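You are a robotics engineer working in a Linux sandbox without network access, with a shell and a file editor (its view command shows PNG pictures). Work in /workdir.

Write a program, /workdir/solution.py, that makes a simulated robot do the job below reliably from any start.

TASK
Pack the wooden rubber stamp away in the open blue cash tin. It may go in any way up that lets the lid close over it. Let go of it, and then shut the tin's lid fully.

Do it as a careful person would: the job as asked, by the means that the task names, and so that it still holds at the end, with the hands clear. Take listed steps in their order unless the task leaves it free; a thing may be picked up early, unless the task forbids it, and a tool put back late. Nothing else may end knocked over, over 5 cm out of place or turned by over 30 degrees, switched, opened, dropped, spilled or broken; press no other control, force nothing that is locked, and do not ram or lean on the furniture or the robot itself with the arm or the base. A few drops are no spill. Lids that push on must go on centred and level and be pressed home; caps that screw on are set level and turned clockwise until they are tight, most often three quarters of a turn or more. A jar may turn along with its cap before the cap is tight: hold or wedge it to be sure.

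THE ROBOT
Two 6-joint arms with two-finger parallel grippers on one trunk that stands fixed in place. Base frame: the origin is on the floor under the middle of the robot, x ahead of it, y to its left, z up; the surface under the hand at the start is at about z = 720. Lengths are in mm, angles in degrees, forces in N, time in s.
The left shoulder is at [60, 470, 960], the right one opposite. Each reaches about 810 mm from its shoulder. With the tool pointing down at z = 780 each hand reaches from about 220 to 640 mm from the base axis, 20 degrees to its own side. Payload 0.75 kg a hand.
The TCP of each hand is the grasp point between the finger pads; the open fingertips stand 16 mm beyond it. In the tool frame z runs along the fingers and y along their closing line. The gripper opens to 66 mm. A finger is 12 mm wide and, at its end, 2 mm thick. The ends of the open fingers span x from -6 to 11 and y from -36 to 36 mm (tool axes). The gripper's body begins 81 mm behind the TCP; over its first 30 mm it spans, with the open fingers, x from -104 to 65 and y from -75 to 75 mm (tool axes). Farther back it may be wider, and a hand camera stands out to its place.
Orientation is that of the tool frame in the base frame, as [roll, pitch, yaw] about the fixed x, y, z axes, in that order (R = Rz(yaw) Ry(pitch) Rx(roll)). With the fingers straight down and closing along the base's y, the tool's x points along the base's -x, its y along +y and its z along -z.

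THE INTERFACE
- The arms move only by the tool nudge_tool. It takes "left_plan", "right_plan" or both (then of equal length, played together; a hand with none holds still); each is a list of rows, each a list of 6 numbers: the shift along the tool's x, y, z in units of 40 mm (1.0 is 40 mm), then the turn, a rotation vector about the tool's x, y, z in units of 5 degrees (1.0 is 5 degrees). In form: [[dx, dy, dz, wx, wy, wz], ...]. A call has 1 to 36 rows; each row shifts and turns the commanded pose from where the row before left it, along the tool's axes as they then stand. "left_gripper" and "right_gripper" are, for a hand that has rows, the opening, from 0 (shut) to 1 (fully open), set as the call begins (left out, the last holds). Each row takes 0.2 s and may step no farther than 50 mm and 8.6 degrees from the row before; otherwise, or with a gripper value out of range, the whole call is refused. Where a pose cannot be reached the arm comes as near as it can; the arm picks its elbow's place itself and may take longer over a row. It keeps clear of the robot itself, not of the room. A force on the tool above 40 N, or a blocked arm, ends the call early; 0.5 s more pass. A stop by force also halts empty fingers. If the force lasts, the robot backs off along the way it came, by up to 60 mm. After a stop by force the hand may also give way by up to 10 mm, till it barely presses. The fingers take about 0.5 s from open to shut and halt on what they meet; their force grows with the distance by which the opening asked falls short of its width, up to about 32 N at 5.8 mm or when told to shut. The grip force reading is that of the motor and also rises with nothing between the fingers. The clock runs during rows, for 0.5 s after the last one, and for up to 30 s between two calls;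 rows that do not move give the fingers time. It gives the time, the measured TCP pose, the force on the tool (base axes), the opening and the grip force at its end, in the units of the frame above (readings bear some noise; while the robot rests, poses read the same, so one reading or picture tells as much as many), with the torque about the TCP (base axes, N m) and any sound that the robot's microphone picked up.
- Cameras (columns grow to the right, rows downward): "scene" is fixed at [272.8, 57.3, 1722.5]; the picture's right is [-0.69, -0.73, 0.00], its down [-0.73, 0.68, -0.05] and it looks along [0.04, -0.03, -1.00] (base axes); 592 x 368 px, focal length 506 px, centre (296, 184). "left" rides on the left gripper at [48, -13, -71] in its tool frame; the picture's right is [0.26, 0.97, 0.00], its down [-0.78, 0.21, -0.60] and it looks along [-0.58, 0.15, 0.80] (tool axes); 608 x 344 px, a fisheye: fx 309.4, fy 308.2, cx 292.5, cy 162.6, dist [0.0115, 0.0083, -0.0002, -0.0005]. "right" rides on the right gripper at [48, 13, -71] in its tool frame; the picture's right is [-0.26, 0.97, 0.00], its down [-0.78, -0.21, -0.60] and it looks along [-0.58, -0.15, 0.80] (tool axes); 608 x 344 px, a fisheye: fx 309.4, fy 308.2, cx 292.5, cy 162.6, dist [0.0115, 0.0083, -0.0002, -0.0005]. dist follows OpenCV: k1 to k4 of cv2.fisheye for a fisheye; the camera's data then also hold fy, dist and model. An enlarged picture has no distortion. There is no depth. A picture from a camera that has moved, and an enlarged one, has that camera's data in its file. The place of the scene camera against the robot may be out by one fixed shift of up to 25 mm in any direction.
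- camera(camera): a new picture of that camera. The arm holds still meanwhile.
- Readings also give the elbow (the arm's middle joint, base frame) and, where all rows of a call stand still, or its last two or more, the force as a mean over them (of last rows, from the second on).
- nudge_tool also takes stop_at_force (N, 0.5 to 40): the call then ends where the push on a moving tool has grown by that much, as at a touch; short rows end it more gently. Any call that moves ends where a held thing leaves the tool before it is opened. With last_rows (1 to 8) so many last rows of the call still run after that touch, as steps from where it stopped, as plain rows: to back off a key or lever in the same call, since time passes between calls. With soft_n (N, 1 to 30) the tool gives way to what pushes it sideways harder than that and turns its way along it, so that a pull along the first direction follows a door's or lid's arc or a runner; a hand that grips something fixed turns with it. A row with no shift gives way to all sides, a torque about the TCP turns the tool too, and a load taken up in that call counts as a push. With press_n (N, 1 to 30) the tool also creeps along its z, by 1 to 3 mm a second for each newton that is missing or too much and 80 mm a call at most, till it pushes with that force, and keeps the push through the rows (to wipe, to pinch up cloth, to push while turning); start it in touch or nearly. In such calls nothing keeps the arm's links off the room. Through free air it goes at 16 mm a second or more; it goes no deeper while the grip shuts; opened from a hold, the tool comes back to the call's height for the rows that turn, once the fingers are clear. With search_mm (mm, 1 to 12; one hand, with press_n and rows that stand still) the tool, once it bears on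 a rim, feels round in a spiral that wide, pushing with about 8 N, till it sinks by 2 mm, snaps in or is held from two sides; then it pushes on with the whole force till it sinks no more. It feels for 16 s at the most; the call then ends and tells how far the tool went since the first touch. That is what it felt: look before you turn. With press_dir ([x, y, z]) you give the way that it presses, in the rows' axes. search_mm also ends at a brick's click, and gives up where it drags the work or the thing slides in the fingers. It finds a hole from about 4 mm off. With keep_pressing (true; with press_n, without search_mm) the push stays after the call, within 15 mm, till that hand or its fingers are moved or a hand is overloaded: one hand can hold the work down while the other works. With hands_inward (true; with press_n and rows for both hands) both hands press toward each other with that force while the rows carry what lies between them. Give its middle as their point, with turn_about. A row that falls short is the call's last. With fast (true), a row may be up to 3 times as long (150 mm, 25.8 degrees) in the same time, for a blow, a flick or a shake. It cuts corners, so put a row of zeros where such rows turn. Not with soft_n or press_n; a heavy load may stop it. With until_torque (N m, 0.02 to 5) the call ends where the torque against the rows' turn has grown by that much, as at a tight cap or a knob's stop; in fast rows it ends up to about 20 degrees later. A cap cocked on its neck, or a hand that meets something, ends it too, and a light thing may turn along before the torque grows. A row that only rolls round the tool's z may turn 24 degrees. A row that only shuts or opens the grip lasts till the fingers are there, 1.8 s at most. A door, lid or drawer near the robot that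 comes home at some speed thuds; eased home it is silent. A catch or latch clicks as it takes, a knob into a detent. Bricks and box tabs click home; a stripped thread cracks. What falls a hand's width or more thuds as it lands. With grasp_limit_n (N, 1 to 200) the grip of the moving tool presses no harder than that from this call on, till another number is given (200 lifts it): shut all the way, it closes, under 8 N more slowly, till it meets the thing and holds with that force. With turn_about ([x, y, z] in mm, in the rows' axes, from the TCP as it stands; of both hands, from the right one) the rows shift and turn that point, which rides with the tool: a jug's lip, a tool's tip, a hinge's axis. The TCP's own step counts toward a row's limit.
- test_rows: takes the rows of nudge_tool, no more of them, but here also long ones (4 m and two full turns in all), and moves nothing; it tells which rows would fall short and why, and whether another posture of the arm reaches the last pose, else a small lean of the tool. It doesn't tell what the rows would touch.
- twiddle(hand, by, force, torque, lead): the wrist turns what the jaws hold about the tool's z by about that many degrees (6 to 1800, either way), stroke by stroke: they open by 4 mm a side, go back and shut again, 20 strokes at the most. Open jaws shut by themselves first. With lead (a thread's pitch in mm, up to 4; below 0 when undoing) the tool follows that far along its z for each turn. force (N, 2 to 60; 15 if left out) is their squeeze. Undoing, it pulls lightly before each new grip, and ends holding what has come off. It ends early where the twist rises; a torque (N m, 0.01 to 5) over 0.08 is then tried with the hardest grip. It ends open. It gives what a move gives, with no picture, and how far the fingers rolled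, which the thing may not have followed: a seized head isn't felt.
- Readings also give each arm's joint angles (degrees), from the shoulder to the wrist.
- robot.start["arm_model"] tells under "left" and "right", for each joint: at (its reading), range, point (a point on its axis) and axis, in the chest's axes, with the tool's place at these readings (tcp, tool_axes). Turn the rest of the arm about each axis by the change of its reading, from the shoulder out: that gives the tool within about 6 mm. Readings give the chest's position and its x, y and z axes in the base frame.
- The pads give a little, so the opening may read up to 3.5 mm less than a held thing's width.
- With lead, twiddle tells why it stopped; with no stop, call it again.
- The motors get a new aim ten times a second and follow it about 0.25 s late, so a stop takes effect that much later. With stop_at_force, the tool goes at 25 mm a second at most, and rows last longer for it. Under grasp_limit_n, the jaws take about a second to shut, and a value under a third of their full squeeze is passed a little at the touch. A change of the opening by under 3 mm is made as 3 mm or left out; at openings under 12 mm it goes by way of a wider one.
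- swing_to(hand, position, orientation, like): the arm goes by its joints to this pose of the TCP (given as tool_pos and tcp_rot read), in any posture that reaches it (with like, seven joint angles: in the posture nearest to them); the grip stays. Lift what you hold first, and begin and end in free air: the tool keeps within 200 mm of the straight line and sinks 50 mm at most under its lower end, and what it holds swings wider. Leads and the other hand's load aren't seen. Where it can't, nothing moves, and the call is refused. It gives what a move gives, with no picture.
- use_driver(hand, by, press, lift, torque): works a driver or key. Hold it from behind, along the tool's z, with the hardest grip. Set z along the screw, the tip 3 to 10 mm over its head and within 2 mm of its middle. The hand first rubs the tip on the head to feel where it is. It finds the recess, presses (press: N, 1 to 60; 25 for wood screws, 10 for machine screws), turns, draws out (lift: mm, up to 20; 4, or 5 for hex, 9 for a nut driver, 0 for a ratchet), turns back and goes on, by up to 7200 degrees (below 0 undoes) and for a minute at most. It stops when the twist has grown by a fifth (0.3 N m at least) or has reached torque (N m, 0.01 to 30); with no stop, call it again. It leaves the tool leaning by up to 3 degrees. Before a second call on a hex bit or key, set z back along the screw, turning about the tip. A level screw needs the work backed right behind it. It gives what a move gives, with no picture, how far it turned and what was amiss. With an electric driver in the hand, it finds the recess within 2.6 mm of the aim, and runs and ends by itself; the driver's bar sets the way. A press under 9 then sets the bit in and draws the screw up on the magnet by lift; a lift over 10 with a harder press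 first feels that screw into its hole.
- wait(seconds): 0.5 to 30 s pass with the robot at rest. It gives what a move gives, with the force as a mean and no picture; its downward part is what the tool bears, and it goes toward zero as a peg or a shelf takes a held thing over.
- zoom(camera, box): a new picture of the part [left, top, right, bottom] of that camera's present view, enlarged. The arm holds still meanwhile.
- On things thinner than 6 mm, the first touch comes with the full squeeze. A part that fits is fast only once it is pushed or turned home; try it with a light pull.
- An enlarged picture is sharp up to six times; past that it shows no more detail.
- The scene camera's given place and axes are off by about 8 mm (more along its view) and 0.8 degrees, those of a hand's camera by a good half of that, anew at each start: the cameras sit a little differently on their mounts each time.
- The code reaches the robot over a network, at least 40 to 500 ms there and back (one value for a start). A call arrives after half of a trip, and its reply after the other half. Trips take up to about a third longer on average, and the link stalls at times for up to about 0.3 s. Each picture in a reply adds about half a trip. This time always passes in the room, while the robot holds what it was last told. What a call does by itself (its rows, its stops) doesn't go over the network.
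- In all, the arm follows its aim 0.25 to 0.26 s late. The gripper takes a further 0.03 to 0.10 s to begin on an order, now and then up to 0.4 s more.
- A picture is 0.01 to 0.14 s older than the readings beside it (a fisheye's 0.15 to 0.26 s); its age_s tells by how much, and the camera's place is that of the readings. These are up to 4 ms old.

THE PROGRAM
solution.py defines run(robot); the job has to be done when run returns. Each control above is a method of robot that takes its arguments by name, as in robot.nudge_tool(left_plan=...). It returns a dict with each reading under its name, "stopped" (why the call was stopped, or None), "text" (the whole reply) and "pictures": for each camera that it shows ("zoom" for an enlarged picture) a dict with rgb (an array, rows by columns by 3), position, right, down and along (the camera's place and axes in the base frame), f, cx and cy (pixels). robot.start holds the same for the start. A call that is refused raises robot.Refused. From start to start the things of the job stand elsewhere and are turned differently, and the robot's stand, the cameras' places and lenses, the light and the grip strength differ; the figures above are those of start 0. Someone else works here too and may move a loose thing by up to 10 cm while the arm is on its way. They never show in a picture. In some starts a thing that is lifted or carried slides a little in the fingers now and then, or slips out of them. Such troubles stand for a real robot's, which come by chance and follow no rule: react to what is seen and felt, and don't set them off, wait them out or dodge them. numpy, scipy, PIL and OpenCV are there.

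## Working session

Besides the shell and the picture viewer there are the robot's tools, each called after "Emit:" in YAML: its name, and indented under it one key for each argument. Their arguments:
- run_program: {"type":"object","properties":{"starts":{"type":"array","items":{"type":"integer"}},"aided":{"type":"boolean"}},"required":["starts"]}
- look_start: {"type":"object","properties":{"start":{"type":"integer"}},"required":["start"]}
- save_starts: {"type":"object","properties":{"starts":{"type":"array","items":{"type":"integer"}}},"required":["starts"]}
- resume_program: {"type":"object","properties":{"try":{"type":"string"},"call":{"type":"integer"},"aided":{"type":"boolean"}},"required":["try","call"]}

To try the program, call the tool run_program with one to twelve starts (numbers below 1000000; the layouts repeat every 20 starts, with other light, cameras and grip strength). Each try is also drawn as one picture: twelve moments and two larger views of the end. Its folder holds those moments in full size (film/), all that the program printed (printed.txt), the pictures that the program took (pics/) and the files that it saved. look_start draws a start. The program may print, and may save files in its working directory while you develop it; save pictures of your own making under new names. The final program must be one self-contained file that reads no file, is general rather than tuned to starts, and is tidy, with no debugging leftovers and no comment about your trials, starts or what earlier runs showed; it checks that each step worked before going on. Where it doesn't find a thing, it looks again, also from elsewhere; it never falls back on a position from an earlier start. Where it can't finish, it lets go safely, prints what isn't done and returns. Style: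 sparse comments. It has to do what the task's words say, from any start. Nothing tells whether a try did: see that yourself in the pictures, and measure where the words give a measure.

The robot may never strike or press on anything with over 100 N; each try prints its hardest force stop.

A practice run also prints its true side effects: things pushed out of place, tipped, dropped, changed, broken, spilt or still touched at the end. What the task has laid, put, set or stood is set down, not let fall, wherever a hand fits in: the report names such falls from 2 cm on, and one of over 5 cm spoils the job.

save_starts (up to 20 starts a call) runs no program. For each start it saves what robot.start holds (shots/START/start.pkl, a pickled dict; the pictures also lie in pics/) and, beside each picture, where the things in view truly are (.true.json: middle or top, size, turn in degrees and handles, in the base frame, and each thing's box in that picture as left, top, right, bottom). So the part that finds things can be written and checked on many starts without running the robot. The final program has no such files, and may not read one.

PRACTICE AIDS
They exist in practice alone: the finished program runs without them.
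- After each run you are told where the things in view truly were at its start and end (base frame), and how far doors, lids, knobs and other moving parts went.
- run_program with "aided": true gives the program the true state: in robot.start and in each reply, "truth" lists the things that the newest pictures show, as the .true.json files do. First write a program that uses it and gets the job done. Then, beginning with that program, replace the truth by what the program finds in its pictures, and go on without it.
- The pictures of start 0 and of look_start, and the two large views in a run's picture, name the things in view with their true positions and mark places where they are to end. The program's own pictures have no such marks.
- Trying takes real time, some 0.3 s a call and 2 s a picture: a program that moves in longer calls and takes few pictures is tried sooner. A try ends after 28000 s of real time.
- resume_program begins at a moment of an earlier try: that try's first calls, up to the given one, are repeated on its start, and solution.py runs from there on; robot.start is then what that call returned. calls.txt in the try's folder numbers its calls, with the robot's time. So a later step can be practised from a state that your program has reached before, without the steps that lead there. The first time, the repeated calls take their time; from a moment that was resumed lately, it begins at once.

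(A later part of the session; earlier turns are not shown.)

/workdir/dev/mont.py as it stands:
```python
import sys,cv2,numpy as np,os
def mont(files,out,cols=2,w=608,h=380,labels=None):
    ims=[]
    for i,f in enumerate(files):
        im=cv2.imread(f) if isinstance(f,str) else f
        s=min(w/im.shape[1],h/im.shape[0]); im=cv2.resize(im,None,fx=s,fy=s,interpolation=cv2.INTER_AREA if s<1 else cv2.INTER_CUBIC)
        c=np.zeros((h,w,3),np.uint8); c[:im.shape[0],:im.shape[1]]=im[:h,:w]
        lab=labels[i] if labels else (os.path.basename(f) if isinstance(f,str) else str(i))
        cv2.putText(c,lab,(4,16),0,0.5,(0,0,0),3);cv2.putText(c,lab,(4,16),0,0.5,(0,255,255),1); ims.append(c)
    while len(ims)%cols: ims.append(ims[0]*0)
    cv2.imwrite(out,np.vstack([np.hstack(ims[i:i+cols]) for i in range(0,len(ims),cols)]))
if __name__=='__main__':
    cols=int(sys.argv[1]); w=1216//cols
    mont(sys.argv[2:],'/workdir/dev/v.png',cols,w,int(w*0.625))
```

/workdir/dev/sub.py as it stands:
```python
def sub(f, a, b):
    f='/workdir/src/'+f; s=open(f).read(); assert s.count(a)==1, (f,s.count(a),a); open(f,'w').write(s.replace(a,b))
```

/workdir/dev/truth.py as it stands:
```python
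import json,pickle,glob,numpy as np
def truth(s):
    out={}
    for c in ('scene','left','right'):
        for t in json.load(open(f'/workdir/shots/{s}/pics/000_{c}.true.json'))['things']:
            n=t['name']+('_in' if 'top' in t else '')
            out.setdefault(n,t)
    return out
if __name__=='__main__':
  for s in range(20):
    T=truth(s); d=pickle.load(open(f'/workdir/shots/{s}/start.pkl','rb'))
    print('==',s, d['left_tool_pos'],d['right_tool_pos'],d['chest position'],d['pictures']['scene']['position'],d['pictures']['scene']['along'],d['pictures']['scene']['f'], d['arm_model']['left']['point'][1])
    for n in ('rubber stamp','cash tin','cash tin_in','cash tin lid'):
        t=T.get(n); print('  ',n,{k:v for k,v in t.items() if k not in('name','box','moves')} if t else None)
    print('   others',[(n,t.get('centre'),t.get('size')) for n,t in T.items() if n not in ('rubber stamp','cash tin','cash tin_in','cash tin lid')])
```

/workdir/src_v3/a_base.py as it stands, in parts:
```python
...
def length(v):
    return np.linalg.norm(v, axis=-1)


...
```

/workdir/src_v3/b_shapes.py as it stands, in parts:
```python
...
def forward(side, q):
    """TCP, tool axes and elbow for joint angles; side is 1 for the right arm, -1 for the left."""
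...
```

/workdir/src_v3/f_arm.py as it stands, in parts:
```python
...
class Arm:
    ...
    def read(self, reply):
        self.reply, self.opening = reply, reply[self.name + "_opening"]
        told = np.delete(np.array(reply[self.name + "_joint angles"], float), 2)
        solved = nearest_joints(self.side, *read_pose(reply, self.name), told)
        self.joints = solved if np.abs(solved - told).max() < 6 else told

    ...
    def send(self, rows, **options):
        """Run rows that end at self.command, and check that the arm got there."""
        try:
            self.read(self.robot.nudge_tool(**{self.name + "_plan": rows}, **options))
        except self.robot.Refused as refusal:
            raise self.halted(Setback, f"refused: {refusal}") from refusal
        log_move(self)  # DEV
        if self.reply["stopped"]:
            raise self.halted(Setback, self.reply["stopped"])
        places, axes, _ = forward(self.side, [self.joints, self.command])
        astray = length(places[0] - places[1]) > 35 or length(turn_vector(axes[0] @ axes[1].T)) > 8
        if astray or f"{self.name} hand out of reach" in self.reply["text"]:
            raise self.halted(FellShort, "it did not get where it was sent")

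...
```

Emit:
run_program:
  starts: [212,213,214,215,216,217,218,219,201,202,205,209]

```text
start 212: the program ran to its end; ended at 152 s after 79 calls; force stops 0; side effects: none; picture: runs/028_start212/film.png
truly, at the start (base frame, mm): rubber stamp middle [317.0, -214.0, 759.0], turned 62.0 degrees; cash tin top [549.0, -69.0, 724.0], turned 45.0 degrees; cash tin lid middle [641.0, -161.0, 854.0], turned to 105.0 degrees (shut 0.0, open 105.0); bench scale tare button middle [464.0, 125.0, 739.0], slid to -0.0 (shut 0.0, open 2.0); bench scale middle [550.0, 180.0, 729.0], turned -90.0 degrees; cash tin middle [549.0, -69.0, 746.0], turned 45.0 degrees
truly, at the end (base frame, mm): rubber stamp middle [581.0, -45.0, 740.0], turned 119.0 degrees; cash tin lid middle [548.0, -66.0, 796.0], turned to -0.0 degrees (shut 0.0, open 105.0)
truly, parts that move: cash tin lid turns from 0 (shut) to 105 (open) degrees: 105 at the start, -0 to 105 on the way, -0 at the end; bench scale tare button slides from 0 (shut) to 2 (open) mm: -0 at the start, -0 to -0 on the way, -0 at the end; dial turns from 0 (shut) to 355 (open) degrees: 0 at the start, 0 to 0 on the way, 0 at the end; thermostat dial turns from 0 (shut) to 180 (open) degrees: 0 at the start, 0 to 0 on the way, 0 at the end; desk fan vanes turns from 0 (shut) to 180 (open) degrees: 0 at the start, 0 to 0 on the way, 0 at the end; plant mister trigger turns from 0 (shut) to 20 (open) degrees: -0 at the start, -0 to -0 on the way, -0 at the end; propagator vent slides from 0 (shut) to 45 (open) mm: 0 at the start, 0 to 0 on the way, 0 at the end; printer power key slides from 0 (shut) to 4 (open) mm: -0 at the start, -0 to -0 on the way, -0 at the end
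Done: the stamp lies in the tin and the lid is shut.

start 213: the program ran to its end; ended at 210 s after 104 calls; force stops 0; side effects: none; picture: runs/028_start213/film.png
truly, at the start (base frame, mm): rubber stamp middle [540.0, -163.0, 759.0], turned -177.0 degrees; cash tin top [538.0, 91.0, 724.0], turned 22.0 degrees; cash tin lid middle [587.0, -30.0, 854.0], turned to 105.0 degrees (shut 0.0, open 105.0); bench scale tare button middle [514.0, 325.0, 739.0], slid to -0.0 (shut 0.0, open 2.0); cash tin middle [538.0, 91.0, 746.0], turned 22.0 degrees; bench scale middle [600.0, 380.0, 729.0], turned -90.0 degrees
truly, at the end (base frame, mm): rubber stamp middle [500.0, 60.0, 740.0], turned 7.0 degrees; cash tin lid middle [538.0, 95.0, 796.0], turned to -0.0 degrees (shut 0.0, open 105.0)
truly, parts that move: cash tin lid turns from 0 (shut) to 105 (open) degrees: 105 at the start, -0 to 105 on the way, -0 at the end; bench scale tare button slides from 0 (shut) to 2 (open) mm: -0 at the start, -0 to -0 on the way, -0 at the end; dial turns from 0 (shut) to 355 (open) degrees: 0 at the start, 0 to 0 on the way, 0 at the end; thermostat dial turns from 0 (shut) to 180 (open) degrees: 0 at the start, 0 to 0 on the way, 0 at the end; plant mister trigger turns from 0 (shut) to 20 (open) degrees: -0 at the start, -0 to -0 on the way, -0 at the end; desk fan speed dial turns from 0 (shut) to 120 (open) degrees: 0 at the start, 0 to 0 on the way, 0 at the end; desk fan vanes turns from 0 (shut) to 180 (open) degrees: 0 at the start, 0 to 0 on the way, 0 at the end
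Done: the stamp lies in the tin and the lid is shut.

start 214: the program ran to its end; ended at 137 s after 71 calls; force stops 0; side effects: none; picture: runs/028_start214/film.png
truly, at the start (base frame, mm): rubber stamp middle [453.0, -40.0, 759.0], turned -120.0 degrees; cash tin top [510.0, 166.0, 724.0], turned -141.0 degrees; cash tin lid middle [428.0, 267.0, 854.0], turned to 105.0 degrees (shut 0.0, open 105.0); dial middle [590.0, -115.0, 768.0], turned to 0.0 degrees (shut 0.0, open 355.0); ink pad middle [510.0, -240.0, 728.0], turned -90.0 degrees
truly, at the end (base frame, mm): rubber stamp middle [503.0, 153.0, 740.0], turned 129.0 degrees; cash tin top [512.0, 165.0, 724.0], turned -140.0 degrees; cash tin lid middle [514.0, 163.0, 796.0], turned to -0.0 degrees (shut 0.0, open 105.0); bench scale tare button middle [464.0, 375.0, 739.0], slid to -0.0 (shut 0.0, open 2.0)
truly, parts that move: cash tin lid turns from 0 (shut) to 105 (open) degrees: 105 at the start, -0 to 105 on the way, -0 at the end; dial turns from 0 (shut) to 355 (open) degrees: 0 at the start, 0 to 0 on the way, 0 at the end; bench scale tare button slides from 0 (shut) to 2 (open) mm: -0 at the start, -0 to -0 on the way, -0 at the end; desk fan vanes turns from 0 (shut) to 180 (open) degrees: 0 at the start, 0 to 0 on the way, 0 at the end; desk fan speed dial turns from 0 (shut) to 120 (open) degrees: 0 at the start, 0 to 0 on the way, 0 at the end; thermostat dial turns from 0 (shut) to 180 (open) degrees: 0 at the start, 0 to 0 on the way, 0 at the end; printer power key slides from 0 (shut) to 4 (open) mm: -0 at the start, -0 to -0 on the way, -0 at the end
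Done: the stamp lies in the tin and the lid is shut.

start 215: the program ran to its end; ended at 154 s after 71 calls; force stops 0; side effects: none; picture: runs/028_start215/film.png
truly, at the start (base frame, mm): rubber stamp middle [380.0, -138.0, 759.0], turned 91.0 degrees; cash tin top [522.0, 33.0, 724.0], turned -178.0 degrees; cash tin lid middle [517.0, 163.0, 854.0], turned to 105.0 degrees (shut 0.0, open 105.0)
truly, at the end (base frame, mm): rubber stamp middle [495.0, 27.0, 740.0], turned -13.0 degrees; cash tin top [524.0, 31.0, 724.0], turned -177.0 degrees; cash tin lid middle [524.0, 28.0, 796.0], turned to -0.0 degrees (shut 0.0, open 105.0)
truly, parts that move: cash tin lid turns from 0 (shut) to 105 (open) degrees: 105 at the start, -0 to 105 on the way, -0 at the end; dial turns from 0 (shut) to 355 (open) degrees: 0 at the start, 0 to 0 on the way, 0 at the end; desk fan vanes turns from 0 (shut) to 180 (open) degrees: 0 at the start, 0 to 0 on the way, 0 at the end; bench scale tare button slides from 0 (shut) to 2 (open) mm: -0 at the start, -0 to -0 on the way, -0 at the end; thermostat dial turns from 0 (shut) to 180 (open) degrees: 0 at the start, 0 to 0 on the way, 0 at the end
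Done: the stamp lies in the tin and the lid is shut.

start 216: the program ran to its end; ended at 134 s after 69 calls; force stops 0; side effects: none; picture: runs/028_start216/film.png
truly, at the start (base frame, mm): rubber stamp middle [369.0, -199.0, 759.0], turned 90.0 degrees; cash tin top [453.0, 108.0, 724.0], turned -169.0 degrees; cash tin lid middle [429.0, 236.0, 854.0], turned to 105.0 degrees (shut 0.0, open 105.0); cash tin middle [453.0, 108.0, 746.0], turned -169.0 degrees; dial middle [590.0, -115.0, 768.0], turned to 0.0 degrees (shut 0.0, open 355.0); ink pad middle [510.0, -240.0, 728.0], turned -90.0 degrees; kitchen timer middle [590.0, -115.0, 737.0], turned -90.0 degrees
truly, at the end (base frame, mm): rubber stamp middle [420.0, 110.0, 740.0], turned -62.0 degrees; cash tin top [455.0, 106.0, 724.0], turned -168.0 degrees; cash tin lid middle [456.0, 103.0, 796.0], turned to -0.0 degrees (shut 0.0, open 105.0); bench scale tare button middle [464.0, 375.0, 739.0], slid to -0.0 (shut 0.0, open 2.0)
truly, parts that move: cash tin lid turns from 0 (shut) to 105 (open) degrees: 105 at the start, -0 to 105 on the way, -0 at the end; dial turns from 0 (shut) to 355 (open) degrees: 0 at the start, 0 to 0 on the way, 0 at the end; bench scale tare button slides from 0 (shut) to 2 (open) mm: -0 at the start, -0 to -0 on the way, -0 at the end; desk fan vanes turns from 0 (shut) to 180 (open) degrees: 0 at the start, 0 to 0 on the way, 0 at the end; thermostat dial turns from 0 (shut) to 180 (open) degrees: 0 at the start, 0 to 0 on the way, 0 at the end; desk fan speed dial turns from 0 (shut) to 120 (open) degrees: 0 at the start, 0 to 0 on the way, 0 at the end
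Done: the stamp lies in the tin and the lid is shut.

start 217: the program ran to its end; ended at 181 s after 103 calls; force stops 0; side effects: none; picture: runs/028_start217/film.png
truly, at the start (base frame, mm): rubber stamp middle [543.0, -41.0, 759.0], turned 17.0 degrees; cash tin top [483.0, 150.0, 724.0], turned 73.0 degrees; cash tin lid middle [608.0, 112.0, 854.0], turned to 105.0 degrees (shut 0.0, open 105.0); cash tin middle [483.0, 150.0, 746.0], turned 73.0 degrees; bench scale tare button middle [464.0, 375.0, 739.0], slid to -0.0 (shut 0.0, open 2.0); dial middle [590.0, -115.0, 768.0], turned to 0.0 degrees (shut 0.0, open 355.0)
truly, at the end (base frame, mm): rubber stamp middle [506.0, 180.0, 740.0], turned -46.0 degrees; cash tin top [484.0, 151.0, 724.0], turned 73.0 degrees; cash tin lid middle [481.0, 152.0, 796.0], turned to -0.0 degrees (shut 0.0, open 105.0); bench scale tare button middle [464.0, 375.0, 739.0], slid to -0.0 (shut 0.0, open 2.0)
truly, parts that move: cash tin lid turns from 0 (shut) to 105 (open) degrees: 105 at the start, -0 to 105 on the way, -0 at the end; bench scale tare button slides from 0 (shut) to 2 (open) mm: -0 at the start, -0 to -0 on the way, -0 at the end; dial turns from 0 (shut) to 355 (open) degrees: 0 at the start, 0 to 0 on the way, 0 at the end; desk fan vanes turns from 0 (shut) to 180 (open) degrees: 0 at the start, 0 to 0 on the way, 0 at the end; desk fan speed dial turns from 0 (shut) to 120 (open) degrees: 0 at the start, 0 to 0 on the way, 0 at the end; printer print key slides from 0 (shut) to 4 (open) mm: -0 at the start, -0 to -0 on the way, -0 at the end; printer power key slides from 0 (shut) to 4 (open) mm: -0 at the start, -0 to -0 on the way, -0 at the end; thermostat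 dial turns from 0 (shut) to 180 (open) degrees: 0 at the start, 0 to 0 on the way, 0 at the end
Done: the stamp lies in the tin and the lid is shut.

start 218: the program ran to its end; ended at 187 s after 98 calls; force stops 0; side effects: none; picture: runs/028_start218/film.png
truly, at the start (base frame, mm): rubber stamp middle [504.0, -85.0, 759.0], turned -49.0 degrees; cash tin top [509.0, 125.0, 724.0], turned -163.0 degrees; cash tin lid middle [471.0, 250.0, 854.0], turned to 105.0 degrees (shut 0.0, open 105.0); bench scale tare button middle [514.0, 325.0, 739.0], slid to -0.0 (shut 0.0, open 2.0); cash tin middle [509.0, 125.0, 746.0], turned -163.0 degrees; bench scale middle [600.0, 380.0, 729.0], turned -90.0 degrees
truly, at the end (base frame, mm): rubber stamp middle [497.0, 133.0, 740.0], turned -57.0 degrees; cash tin lid middle [512.0, 121.0, 796.0], turned to -0.0 degrees (shut 0.0, open 105.0)
truly, parts that move: cash tin lid turns from 0 (shut) to 105 (open) degrees: 105 at the start, -0 to 105 on the way, -0 at the end; bench scale tare button slides from 0 (shut) to 2 (open) mm: -0 at the start, -0 to -0 on the way, -0 at the end; dial turns from 0 (shut) to 355 (open) degrees: 0 at the start, 0 to 0 on the way, 0 at the end; thermostat dial turns from 0 (shut) to 180 (open) degrees: 0 at the start, 0 to 0 on the way, 0 at the end; desk fan speed dial turns from 0 (shut) to 120 (open) degrees: 0 at the start, 0 to 0 on the way, 0 at the end; desk fan vanes turns from 0 (shut) to 180 (open) degrees: 0 at the start, 0 to 0 on the way, 0 at the end
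Done: the stamp lies in the tin and the lid is shut.

start 219: the program ran to its end; ended at 151 s after 71 calls; force stops 0; side effects: none; picture: runs/028_start219/film.png
truly, at the start (base frame, mm): rubber stamp middle [449.0, -133.0, 759.0], turned -41.0 degrees; cash tin top [524.0, 150.0, 724.0], turned 91.0 degrees; cash tin lid middle [654.0, 151.0, 854.0], turned to 105.0 degrees (shut 0.0, open 105.0); cash tin middle [524.0, 150.0, 746.0], turned 91.0 degrees; bench scale tare button middle [464.0, 375.0, 739.0], slid to -0.0 (shut 0.0, open 2.0); dial middle [590.0, -115.0, 768.0], turned to 0.0 degrees (shut 0.0, open 355.0); ink pad middle [510.0, -240.0, 728.0], turned -90.0 degrees; kitchen timer middle [590.0, -115.0, 737.0], turned -90.0 degrees
truly, at the end (base frame, mm): rubber stamp middle [539.0, 107.0, 740.0], turned -94.0 degrees; cash tin top [524.0, 150.0, 724.0], turned 91.0 degrees; cash tin lid middle [521.0, 150.0, 796.0], turned to -0.0 degrees (shut 0.0, open 105.0); bench scale tare button middle [464.0, 375.0, 739.0], slid to -0.0 (shut 0.0, open 2.0)
truly, parts that move: cash tin lid turns from 0 (shut) to 105 (open) degrees: 105 at the start, -0 to 105 on the way, -0 at the end; bench scale tare button slides from 0 (shut) to 2 (open) mm: -0 at the start, -0 to -0 on the way, -0 at the end; dial turns from 0 (shut) to 355 (open) degrees: 0 at the start, 0 to 0 on the way, 0 at the end; desk fan vanes turns from 0 (shut) to 180 (open) degrees: 0 at the start, 0 to 0 on the way, 0 at the end; thermostat dial turns from 0 (shut) to 180 (open) degrees: 0 at the start, 0 to 0 on the way, 0 at the end; desk fan speed dial turns from 0 (shut) to 120 (open) degrees: 0 at the start, 0 to 0 on the way, 0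 at the end; printer print key slides from 0 (shut) to 4 (open) mm: -0 at the start, -0 to -0 on the way, -0 at the end; propagator vent slides from 0 (shut) to 45 (open) mm: 0 at the start, 0 to 0 on the way, 0 at the end
Done: the stamp lies in the tin and the lid is shut.

start 201: the program ran to its end; ended at 131 s after 70 calls; force stops 0; side effects: none; picture: runs/028_start201/film.png
truly, at the start (base frame, mm): rubber stamp middle [381.0, -136.0, 759.0], turned 6.0 degrees; cash tin top [428.0, 64.0, 724.0], turned 143.0 degrees; cash tin lid middle [507.0, 167.0, 854.0], turned to 105.0 degrees (shut 0.0, open 105.0); cash tin middle [428.0, 64.0, 746.0], turned 143.0 degrees; dial middle [590.0, -215.0, 768.0], turned to 0.0 degrees (shut 0.0, open 355.0); kitchen timer middle [590.0, -215.0, 737.0], turned -90.0 degrees; ink pad middle [510.0, -340.0, 728.0], turned -90.0 degrees
truly, at the end (base frame, mm): rubber stamp middle [422.0, 77.0, 740.0], turned -113.0 degrees; cash tin top [429.0, 65.0, 724.0], turned 142.0 degrees; cash tin lid middle [427.0, 63.0, 796.0], turned to -0.0 degrees (shut 0.0, open 105.0)
truly, parts that move: cash tin lid turns from 0 (shut) to 105 (open) degrees: 105 at the start, -0 to 105 on the way, -0 at the end; dial turns from 0 (shut) to 355 (open) degrees: 0 at the start, 0 to 0 on the way, 0 at the end; bench scale tare button slides from 0 (shut) to 2 (open) mm: -0 at the start, -0 to -0 on the way, -0 at the end; desk fan speed dial turns from 0 (shut) to 120 (open) degrees: 0 at the start, 0 to 0 on the way, 0 at the end; thermostat dial turns from 0 (shut) to 180 (open) degrees: 0 at the start, 0 to 0 on the way, 0 at the end
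Done: the stamp lies in the tin and the lid is shut.

start 202: the program ran to its end; ended at 160 s after 80 calls; force stops 0; side effects: none; picture: runs/028_start202/film.png
truly, at the start (base frame, mm): rubber stamp middle [487.0, -122.0, 759.0], turned 21.0 degrees; cash tin top [457.0, 58.0, 724.0], turned 1.0 degrees; cash tin lid middle [459.0, -72.0, 854.0], turned to 105.0 degrees (shut 0.0, open 105.0); cash tin middle [457.0, 58.0, 746.0], turned 1.0 degrees; bench scale tare button middle [464.0, 325.0, 739.0], slid to -0.0 (shut 0.0, open 2.0)
truly, at the end (base frame, mm): cash tin top [458.0, 60.0, 724.0], turned 0.0 degrees; cash tin lid middle [458.0, 62.0, 796.0], turned to -0.0 degrees (shut 0.0, open 105.0); bench scale tare button middle [464.0, 325.0, 739.0], slid to -0.0 (shut 0.0, open 2.0)
truly, parts that move: cash tin lid turns from 0 (shut) to 105 (open) degrees: 105 at the start, -0 to 105 on the way, -0 at the end; bench scale tare button slides from 0 (shut) to 2 (open) mm: -0 at the start, -0 to -0 on the way, -0 at the end; dial turns from 0 (shut) to 355 (open) degrees: 0 at the start, 0 to 0 on the way, 0 at the end; desk fan vanes turns from 0 (shut) to 180 (open) degrees: 0 at the start, 0 to 0 on the way, 0 at the end; thermostat dial turns from 0 (shut) to 180 (open) degrees: 0 at the start, 0 to 0 on the way, 0 at the end; desk fan speed dial turns from 0 (shut) to 120 (open) degrees: 0 at the start, 0 to 0 on the way, 0 at the end; propagator vent slides from 0 (shut) to 45 (open) mm: 0 at the start, 0 to 0 on the way, 0 at the end
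Setback: right arm: it did not get where it was sent
Done: the stamp lies in the tin and the lid is shut.

start 205: the program ran to its end; ended at 228 s after 108 calls; force stops 0; side effects: none; picture: runs/028_start205/film.png
truly, at the start (base frame, mm): rubber stamp middle [513.0, -163.0, 759.0], turned 104.0 degrees; cash tin top [588.0, 151.0, 724.0], turned -177.0 degrees; cash tin lid middle [582.0, 281.0, 854.0], turned to 105.0 degrees (shut 0.0, open 105.0); sponge middle [520.0, -600.0, 736.0]; bench scale tare button middle [514.0, 325.0, 739.0], slid to -0.0 (shut 0.0, open 2.0); cash tin middle [588.0, 151.0, 746.0], turned -177.0 degrees; index card middle [525.0, -445.0, 721.0], turned -83.0 degrees; stirring stick middle [730.0, -673.0, 804.0], turned -90.0 degrees; bench scale middle [600.0, 380.0, 729.0], turned -90.0 degrees
truly, at the end (base frame, mm): rubber stamp middle [561.0, 159.0, 740.0], turned -72.0 degrees; cash tin top [590.0, 149.0, 724.0], turned -176.0 degrees; cash tin lid middle [590.0, 146.0, 796.0], turned to -0.0 degrees (shut 0.0, open 105.0)
truly, parts that move: cash tin lid turns from 0 (shut) to 105 (open) degrees: 105 at the start, -0 to 105 on the way, -0 at the end; bench scale tare button slides from 0 (shut) to 2 (open) mm: -0 at the start, -0 to -0 on the way, -0 at the end; dial turns from 0 (shut) to 355 (open) degrees: 0 at the start, 0 to 0 on the way, 0 at the end; desk fan vanes turns from 0 (shut) to 180 (open) degrees: 0 at the start, 0 to 0 on the way, 0 at the end; desk fan speed dial turns from 0 (shut) to 120 (open) degrees: 0 at the start, 0 to 0 on the way, 0 at the end; thermostat dial turns from 0 (shut) to 180 (open) degrees: 0 at the start, 0 to 0 on the way, 0 at the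 end; plant mister trigger turns from 0 (shut) to 20 (open) degrees: -0 at the start, -0 to -0 on the way, -0 at the end
Done: the stamp lies in the tin and the lid is shut.

start 209: the program ran to its end; ended at 190 s after 101 calls; force stops 0; side effects: none; picture: runs/028_start209/film.png
truly, at the start (base frame, mm): rubber stamp middle [519.0, -157.0, 759.0], turned -67.0 degrees; cash tin top [551.0, 89.0, 724.0], turned 150.0 degrees; cash tin lid middle [615.0, 202.0, 854.0], turned to 105.0 degrees (shut 0.0, open 105.0); dial middle [640.0, -165.0, 768.0], turned to 0.0 degrees (shut 0.0, open 355.0); ink pad middle [560.0, -290.0, 728.0], turned -90.0 degrees; cash tin middle [551.0, 89.0, 746.0], turned 150.0 degrees; kitchen timer middle [640.0, -165.0, 737.0], turned -90.0 degrees; bench scale tare button middle [514.0, 325.0, 739.0], slid to -0.0 (shut 0.0, open 2.0)
truly, at the end (base frame, mm): rubber stamp middle [548.0, 99.0, 740.0], turned -97.0 degrees; cash tin top [551.0, 88.0, 724.0], turned 151.0 degrees; cash tin lid middle [550.0, 86.0, 796.0], turned to -0.0 degrees (shut 0.0, open 105.0)
truly, parts that move: cash tin lid turns from 0 (shut) to 105 (open) degrees: 105 at the start, -0 to 105 on the way, -0 at the end; dial turns from 0 (shut) to 355 (open) degrees: 0 at the start, 0 to 0 on the way, 0 at the end; bench scale tare button slides from 0 (shut) to 2 (open) mm: -0 at the start, -0 to -0 on the way, -0 at the end; desk fan vanes turns from 0 (shut) to 180 (open) degrees: 0 at the start, 0 to 0 on the way, 0 at the end; desk fan speed dial turns from 0 (shut) to 120 (open) degrees: 0 at the start, 0 to 0 on the way, 0 at the end; thermostat dial turns from 0 (shut) to 180 (open) degrees: 0 at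 the start, 0 to 0 on the way, 0 at the end; propagator vent slides from 0 (shut) to 45 (open) mm: 0 at the start, 0 to 0 on the way, 0 at the end
Done: the stamp lies in the tin and the lid is shut.
```

```bash
cd /workdir && python3 dev/rep.py runs/028_start* | cut -c1-300; grep -v -- '-> d\|cal \[' runs/028_start202/out.txt | sed -n '/^RELEASE/,$p' | cut -c1-330 | head -70
```

```text
201 s0.76 pack 1.6L rel2.2 s0.93 lid0.4 {'thud'} | refit min 0.84 bad updates []
202 s0.98 pack 3.8R rel3.8 s0.91 lid0.8 [right arm: it did not get where it was sent] {'thud'} PRESS | refit min 0.83 bad updates [(0.71, 1.8), (0.72, 7.2)]
205 s0.77 relay 1.7R rel1.7 s0.79 pack 1.0L rel1.0 s0.9 lid0.0 {'thud'} | refit min 0.89 bad updates []
209 s0.72 relay 1.7R rel1.7 s0.77 pack 0.9L rel1.3 s0.81 lid0.0 {'thud'} | refit min 0.68 bad updates [(0.53, 0.7), (0.82, 45.6), (0.82, 45.3)]
212 s0.75 pack 0.8R rel0.8 s0.82 lid0.0 {'thud'} | refit min 0.89 bad updates [(0.03, 0.2), (0.07, 0.2)]
213 s0.72 relay 1.7R rel1.7 s0.76 pack 1.1L rel1.1 s0.92 lid0.0 {'thud'} | refit min 0.9 bad updates []
214 s0.75 pack 2.0L rel1.3 s0.9 lid0.7 {'thud'} | refit min 0.81 bad updates []
215 s0.7 pack 3.1R rel2.4 s0.9 lid0.0 {'thud'} | refit min 0.85 bad updates []
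216 s0.76 pack 4.0R rel3.6 s0.81 lid0.4 {'thud'} | refit min 0.83 bad updates []
217 s0.8 relay 1.5R rel1.3 s0.77 pack 0.9L rel0.8 s0.73 lid0.9 {'thud'} | refit min 0.77 bad updates []
218 s0.78 relay 1.4R rel1.3 s0.75 pack 1.0L rel1.2 s0.89 lid0.4 {'thud'} | refit min 0.84 bad updates []
219 s0.77 pack 6.7L rel4.3 s0.85 lid2.1 {'thud'} | refit min 0.86 bad updates [(0.47, 0.1), (0.5, 0.1)]
RELEASE 3.8 [ 63.9  62.   53.2 -30.2  42.7 -92.3]
  mv right 69.7 [458.1  51.5 942.6] F [-11.8, -21.6, -2.3] q [ 57.  42.  56. -26.  52. -85.] op 28.7  
  mv right 71.9 [406.3  79.4 826.8] F [-11.1, -25.2, 3.0] q [  63.   54.   53.  -29.   54. -100.] op 28.7  
     err [ 0.5 -2.  -4.4] [-0.1  0.5 -0.2 -0.   0.5 -0.3]
refit 0.83 0.63 [-0.5  0.2  1.1 -2.9  1.9 -4. ]
update 1 1.0 chi 1.0 [ 0.5  2.1  1.1 -0.  -0.3  0.1  0.1]
  mv right 73.9 [406.4  81.7 811.8] F [1.2, 2.4, 5.2] q [ 64.  56.  53. -29.  52. -99.] op 28.7  
     err [ 0.6  0.3 -1.6] [-0.   0.5 -0.8  0.3  0.5 -0.6]
  mv right 76.2 [403.8  78.7 764. ] F [-7.0, -14.0, 5.7] q [ 64.  60.  54. -32.  47. -95.] op 28.5  
     err [-1.9 -2.7 -7.4] [ 0.1  0.4  0.5 -0.2 -0.1  0.2]
  mv right 77.8 [404.8  80.2 765.8] F [1.5, 4.7, -8.1] q [ 64.  60.  54. -32.  48. -95.] op 28.5  
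     err [-0.9 -1.  -5.6] [ 0.   0.6 -0.3  0.1  0.2 -0.2]
  mv right 78.9 [405.4  81.7 768.7] F [-0.1, -1.8, -9.1] q [ 64.  60.  54. -32.  48. -95.] op 28.5  
     err [-0.3  0.3 -2.7] [ 0.   0.4 -0.3  0.  -0.   0. ]
refit 0.84 0.69 [ 0.1 -0.4  0.   0.5  0.4  0.5]
  mv right 81.2 [404.8  80.5 751.9] F [-10.3, -19.7, 8.4] q [ 64.  62.  53. -32.  47. -95.] op 28.5  
     err [-1.  -0.8 -1.5] [ 0.   0.2 -0.2  0.4  0.5 -0.5]
STATE tin [458.9  66.6] 2.0 104.5 stamp (array([430.1,  78.9, 747.8]), [-0.97, 0.04, 0.25], 89) packed False cpu 6
  mv right 82.9 [404.8  81.1 750.6] F [-2.1, -3.3, 4.6] q [ 64.  62.  53. -32.  46. -94.] op 47.5  
  mv right 86.1 [405.7  79.8 831.5] F [0.2, -0.1, -8.8] q [  63.   54.   53.  -28.   54. -101.] op 47.5  
     err [ 0.9 -0.8 -0.4] [-0.1  0.2 -0.4  0.3  0.5 -0.8]
update 0 1.0 chi 0.1 [ 0.2  0.1 -0.2  0.  -0.  -0.   0. ]
  mv right 94.0 [ 229.8 -422.4 1100.5] F [10.4, 1.9, 6.2] q [ 14. -34. 113.  -2. 104.  13.] op 47.5  
     err [ 0.1 -1.   1. ] [-1.3 -0.2 -0.1  0.9 -0.1 -1. ]
update 0 1.0 chi 0.0 [ 0.1  0.1  0.   0.  -0.  -0.  -0. ]
stamp? [440.2  75.8 750. ] 0.91 1.0
STATE tin [458.9  66.5] 2.0 104.5 stamp (array([430.8,  78.3, 738.4]), [-1.0, 0.08, 0.01], -95) packed True cpu 7
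LID 1 (-125, 140, 0) [-90.   0.   0.] [-75.  37.   0.] 1 0.8
  mv right 97.2 [ 228.5 -422.6 1100.5] F [8.9, 4.5, 5.7] q [ 14. -35. 113.  -1. 104.  13.] op 65.5  
  mv right 102.8 [288.9 -76.6 913.4] F [-1.0, -9.2, 5.9] q [ 85.  36. 111. -98.  90. 154.] op 65.5  
     err [1.1 0.4 2.4] [-0.1 -0.2 -0.2  0.   0.  -0.3]
update 0 1.0 chi 0.0 [ 0.   0.1  0.   0.  -0.  -0.  -0. ]
update 1 0.99 chi 2.8 [-1.9  7.9  2.8  0.8 -0.2  0.7  0.1]
  mv right 104.4 [290.4 -77.5 912.5] F [0.4, 0.8, 5.0] q [ 85.  37. 111. -99.  90. 155.] op 65.5  
     err [2.  0.4 1.5] [-0.3 -0.1 -0.2 -0.2 -0.   0.1]
  mv right 107.1 [353.9 -75.9 911.8] F [-4.3, -10.1, 6.4] q [  76.   38.  108. -106.   85.  154.] op 65.5  
     err [ 0.6 -0.6  0.8] [-0.1  0.  -0.1  0.   0.2 -0.1]
  mv right 115.0 [346.3  72.2 883.5] F [-4.4, -15.2, 5.0] q [  76.   44.   88. -110.   56.   81.] op 65.7  
  mv right 118.2 [346.8  99.2 850.8] F [-5.1, -15.5, 4.5] q [ 76.  49.  78. -95.  48.  52.] op 65.9  
     err [-2.4 -0.9 -5.4] [0.2 0.3 0.3 0.1 0.  0.1]
update 1 0.93 chi 1.0 [-0.7  0.4 -1.1 -0.  -0.1 -0.1 -2.3]
  mv right 123.3 [348.4 116.7 809.6] F [-7.2, -21.8, 3.1] q [ 75.  57.  63. -71.  48.  16.] op 65.9  
     err [-1.8 -2.7 -9.9] [ 0.1  0.7  0.   0.8  0.1 -0.4]
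  mv right 125.0 [348.8 116.9 810.3] F [0.8, 9.3, -12.6] q [ 75.  57.  63. -71.  48.  16.] op 65.9  
SETBACK right arm: it did not get where it was sent
update 0 0.72 chi 7.2 [ 1.2  7.4 -0.2  0.1 -0.   0.1  0.4]
update 0 1.0 chi 0.6 [-0.9  0.8  0.7 -0.1 -0.  -0.   0.7]
  mv right 129.3 [322.6 106.5 881.2] F [7.1, 21.8, -7.3] q [ 78.  45.  72. -72.  51.  19.] op 65.5  ('EXTRA', {'heard': 'thud'})
     err [ 7.8  3.2 34.7] [-0.5 -3.1  0.2 -1.4 -0.   0.4]
  mv right 136.1 [ 229.4 -433.3 1102.7] F [9.5, 3.4, 6.7] q [  8. -36. 113.   1. 104.   8.] op 65.5  
     err [ -0.2 -12.    3.2] [-7.6 -2.1  0.7  3.4 -0.9 -6.5]
update 0 0.99 chi 4.2 [ 0.9  2.7  0.   0.   0.  -0.4 -0.5]
STATE tin [459.8  66.8] 2.0 2.0 stamp (array([430.8,  78.3, 738.4]), [-1.0, 0.08, 0.01], -95) packed True cpu 9
PRESS -1 0.0
  mv left 139.3 [ 225.   422.4 1099.8] F [3.5, 0.5, 3.1] q [ 18. -35. 114.  -2.  99.  15.] op 0.0  
  mv left 144.0 [378.  108.8 859.7] F [-8.8, 12.2, 1.8] q [51. 32. 83. -3. 64. 49.] op 0.0  
     err [-0.3  0.8  0.3] [ 0.1 -0.1  0.1 -0.3  0.2  0.1]
  mv left 147.7 [379.2 106.6 816.4] F [0.0, 0.2, 7.6] q [51. 36. 84. -3. 57. 49.] op 0.0  
     err [ 0.8 -1.3  1.9] [ 0.1  0.  -0.4 -0.2  0.3  0.4]
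  mv left 150.0 [377.9 107.5 860.4] F [-0.1, -1.4, -8.9] q [51. 32. 82. -3. 64. 48.] op 0.0  
     err [-0.5 -0.4  1. ] [ 0.1  0.  -0.2  0.1  0.4 -0.1]
  mv left 151.8 [378.4 107.3 861.5] F [3.5, -4.4, -7.3] q [51. 32. 82. -3. 64. 48.] op 65.5  
  mv left 155.2 [ 480.7  285.5 1004.7] F [17.8, -5.6, -0.1] q [14. 15. 86. 28. 73.  3.] op 65.5  
     err [-1.2 -0.2  0.9] [-0.2 -0.2  0.3  0.7  0.1 -0.5]
update -1 1.0 chi 1.4 [ 3.6 -0.9 -0.6  0.1 -0.5 -0.   0.4]
update 0 1.0 chi 1.7 [-1.   3.1  0.3  0.1  0.  -0.2  0.2]
  mv left 159.2 [ 228.2  421.7 1099.6] F [10.2, -2.0, 6.3] q [ 18. -35. 113.  -3.  98.  15.] op 65.5  
     err [-1.5  0.3  0.1] [-0.6 -0.7  0.4  0.6 -0.4 -0.3]
update 0 0.99 chi 0.5 [-0.4  1.3  0.2  0.1  0.  -0.   0.1]
STATE tin [460.7  66.5] 1.7 0.7 stamp (array([430.8,  78.3, 738.4]), [-1.0, 0.08, 0.01], -95) packed True cpu 9
```

View /workdir/runs/028_start202/film.png

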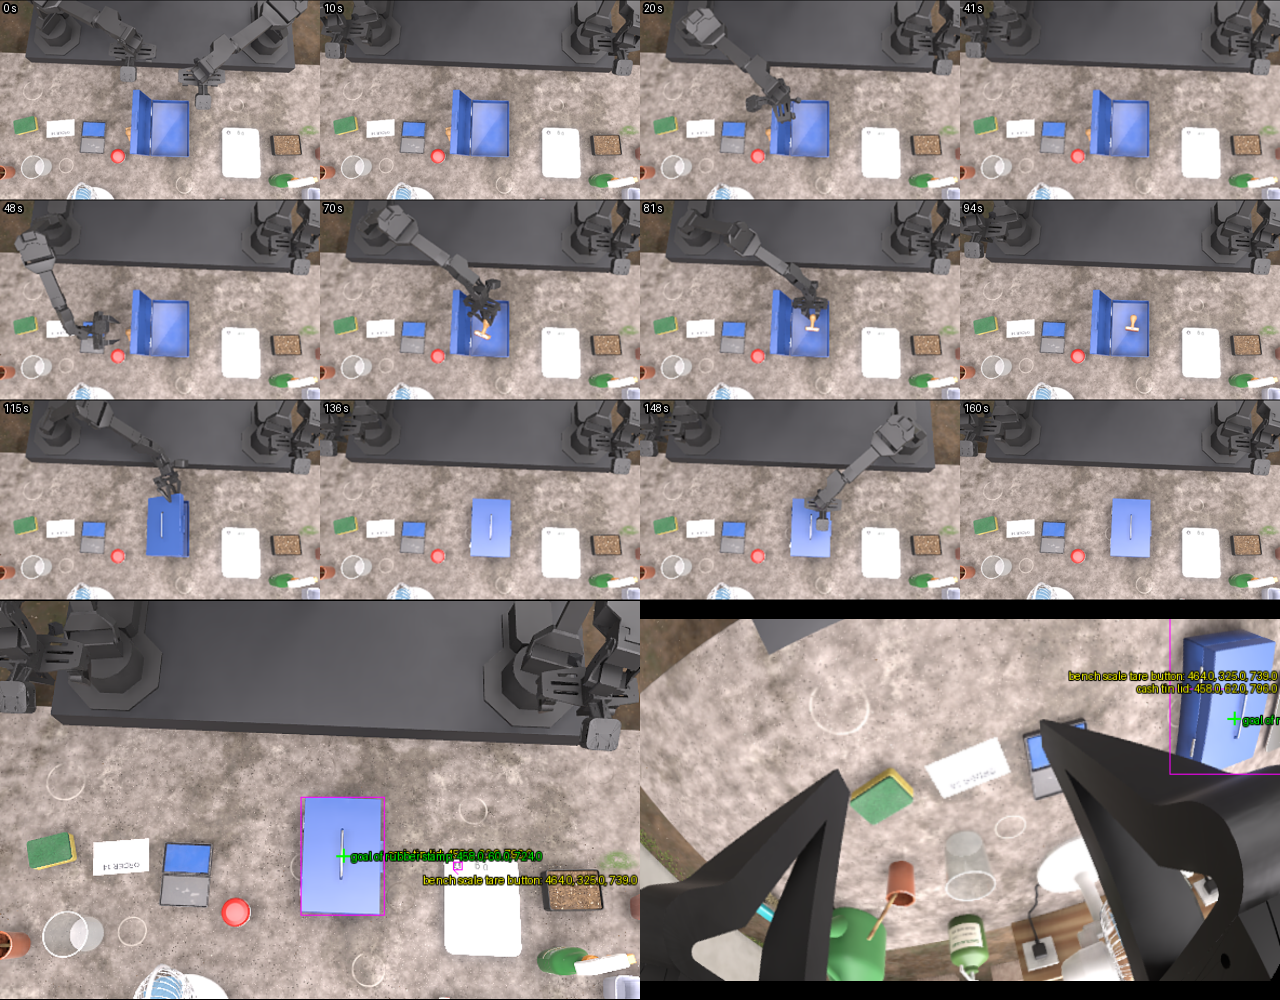

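```bash
cd /workdir && python3 - <<'E'
import re,glob,numpy as np
for d in sorted(glob.glob('runs/028_*')+glob.glob('runs/027_*')+glob.glob('runs/017_*')):
    t=open(d+'/out.txt').read()
    F=np.array([eval(x) for x in re.findall(r' F (\[.*?\])',t)]);E=np.array([[float(y) for y in x.split()] for x in re.findall(r' err \[(.*?)\]',t)])
    print(d[-3:],'Fmax %.0f'%np.linalg.norm(F,axis=1).max(),'err top',np.sort(np.linalg.norm(E,axis=1))[-3:].round(),end=' | ')
E
echo; grep -v -- '-> d' runs/028_start209/out.txt | grep -B8 -A12 'chi 45.6' | cut -c1-200; cat > dev/t.py <<'E'
exec(open('dev/env.py').read())
q=np.array([75,57,63,-71,48,16.]);reach=60+300*np.sin(np.radians([57,120])).sum()
print(reach,forward(1,q+[-.35,-0.7-0.004*reach,-.1,0,0,0])[0]-forward(1,q)[0])
E
python3 dev/t.py
```

```text
100 Fmax 22 err top [5. 6. 7.] | 101 Fmax 32 err top [5. 5. 5.] | 102 Fmax 32 err top [4. 5. 7.] | 103 Fmax 25 err top [ 4.  4. 10.] | 104 Fmax 25 err top [ 6.  7. 10.] | 105 Fmax 29 err top [7. 7. 9.] | 106 Fmax 22 err top [5. 5. 5.] | 107 Fmax 26 err top [ 9. 10. 10.] | 108 Fmax 31 err top [ 8. 10. 10.] | 109 Fmax 30 err top [5. 5. 6.] | 110 Fmax 27 err top [7. 7. 9.] | 111 Fmax 34 err top [6. 6. 7.] | 300 Fmax 25 err top [6. 6. 8.] | 303 Fmax 19 err top [ 5.  6. 10.] | 306 Fmax 22 err top [6. 6. 6.] | 328 Fmax 31 err top [ 8.  8. 11.] | 201 Fmax 26 err top [4. 4. 4.] | 202 Fmax 28 err top [10. 12. 36.] | 205 Fmax 29 err top [10. 10. 13.] | 209 Fmax 28 err top [5. 5. 5.] | 212 Fmax 30 err top [7. 7. 8.] | 213 Fmax 29 err top [8. 8. 9.] | 214 Fmax 25 err top [ 7.  9. 10.] | 215 Fmax 31 err top [ 7.  8. 11.] | 216 Fmax 30 err top [6. 6. 7.] | 217 Fmax 30 err top [6. 7. 7.] | 218 Fmax 27 err top [6. 6. 7.] | 219 Fmax 34 err top [7. 7. 7.] | 
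stamp? [565.4  89.9 750. ] 0.81 1.0
STATE tin [559.9  81.4] 149.5 104.5 stamp (array([557.1,  91.4, 738. ]), [-0.99, 0.14, -0.01], -98) packed True cpu 27
  cal [ -1.2   0.1  -0.3   0.6   0.3   1.4  -0.6   0.1   0.1   3.4  -3.7   2.9   4.3   2.9   2.8   0.2  -0.1   0.2   1.7   5.1   1.3   0.3  -0.3  -0.5  -7.    1.6 -11.5  -0.3  -0.2  -0.5]
LID -1 (125, 140, 0) [90. 12.  0.] [90. 30.  0.] -1 0.0
  mv left 150.4 [ 226.6  421.5 1098.6] F [3.5, -0.4, -4.8] q [ 16. -35. 114.  -3. 104.  13.] op 66.1  
  mv left 156.6 [481.3 296.6 909.8] F [-6.1, -0.4, 7.7] q [  9.  29. 136. -38. -76.  14.] op 66.1  
     err [-3.  -1.5  0.2] [ 0.4 -0.   0.6  0.5 -0.6  0.5]
update 0 1.0 chi 0.0 [-0.1  0.   0.  -0.   0.   0.  -0. ]
update -1 0.82 chi 45.6 [-11.8 -11.9   4.4  -1.1   0.3  -4.3  -0.4]
update 0 1.0 chi 0.0 [-0.  0.  0. -0.  0.  0. -0.]
update -1 0.82 chi 45.3 [-11.8 -11.9   4.4  -1.1   0.3  -4.3  -0.4]
  mv left 158.5 [484.1 298.  910.4] F [-10.0, 0.0, 7.2] q [  8.  29. 135. -39. -76.  14.] op 66.1  
     err [-0.4 -0.2  0.9] [-0.   0.1  0.  -0.  -0.6  0.1]
  mv left 161.1 [531.1 253.6 910.4] F [-11.9, 3.7, 6.7] q [ 15.  33. 123. -33. -67.  17.] op 66.1  
     err [-1.4 -0.7 -0.9] [ 0.2 -0.1  0.3  0.2  0.1  0.6]
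  mv left 168.9 [452.1 120.3 872.3] F [-9.9, 8.8, 4.4] q [ 41.  26. 123. -11. -34. -53.] op 66.1  
  mv left 171.2 [445.1 106.4 852.4] F [-8.5, 10.0, 4.5] q [ 45.  28. 121.   1. -30. -70.] op 66.1  
     err [-3.5 -0.8 -3.4] [ 0.4  0.1  0.2  0.4  0.5 -0.3]
update -1 0.95 chi 2.1 [-4.  -1.  -2.3 -0.1  0.3 -0.7 -1.3]
  mv left 175.4 [436.6  94.4 818.3] F [-7.3, 10.6, 3.3] q [ 50.  33. 117.  20. -27. -97.] op 66.1  
     err [-2.4  0.7 -2.8] [ 0.2 -0.   0.1  0.9  0.7 -0.4]
571.4087915189589 [ 5.4  5.  33.9]
```

```bash
cd /workdir && python3 - <<'E'
exec(open('dev/sub.py').read())
sub('f_arm.py','length(places[0] - places[1]) > 35','length(places[0] - places[1]) > 55')
E
f() { grep -A1 "$2" runs/$1/out.txt | grep -o 'd[0-9]*$' | head -1 | xargs -I{} sh -c "ls runs/$1/{}_*"; }; python3 dev/mont.py 3 $(f 028_start209 'chi 45.6') $(f 028_start209 '0.53 chi') $(f 028_start212 '0.03 chi') $(f 028_start219 '0.47 chi') $(f 027_start306 '0.37 chi') $(f 027_start306 '0.5 chi'); grep -h '^update' runs/028*/out.txt runs/027*/out.txt runs/017*/out.txt | awk '$5>12' | cut -c1-120; grep -B6 'chi 59.7' runs/024_start120/out.txt | cut -c1-150
```

```text
update -1 0.99 chi 12.3 [ 8.2 -4.7  1.1  1.5 -3.6 -1.7  0.1]
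update -1 0.82 chi 45.6 [-11.8 -11.9   4.4  -1.1   0.3  -4.3  -0.4]
update -1 0.82 chi 45.3 [-11.8 -11.9   4.4  -1.1   0.3  -4.3  -0.4]
update -1 1.0 chi 14.0 [ 5.6 -1.4  1.1  1.7 -3.7 -1.2  0.1]
update 1 0.91 chi 25.6 [-13.5  23.4   1.    0.9   0.7   3.1  -0.1]
update 1 0.78 chi 12.2 [ 3.3 -8.1  5.6 -0.2 -1.  -1.7 -7.4]
update -1 0.79 chi 3.6 [ 4.7  4.2  4.6 -0.3 -0.2  0.5  0. ]
     -> d06
update -1 0.99 chi 1.8 [-1.7 20.  -9.5  2.  -0.3  0.3 -0.2]
     -> d07
  mv left 31.6 [366.   70.1 973.8] F [11.2, -15.0, 1.0] q [ 58.  13.  95. -21.  47.  -7.] op 66.0  
     err [ 0.  -0.5  4.4] [ 0.1 -0.3 -0.3 -0.2  0.3  0.3]
update -1 0.99 chi 59.7 [ 4.9 -2.2 -3.2  0.2 -0.7 -0.7  0. ]
```

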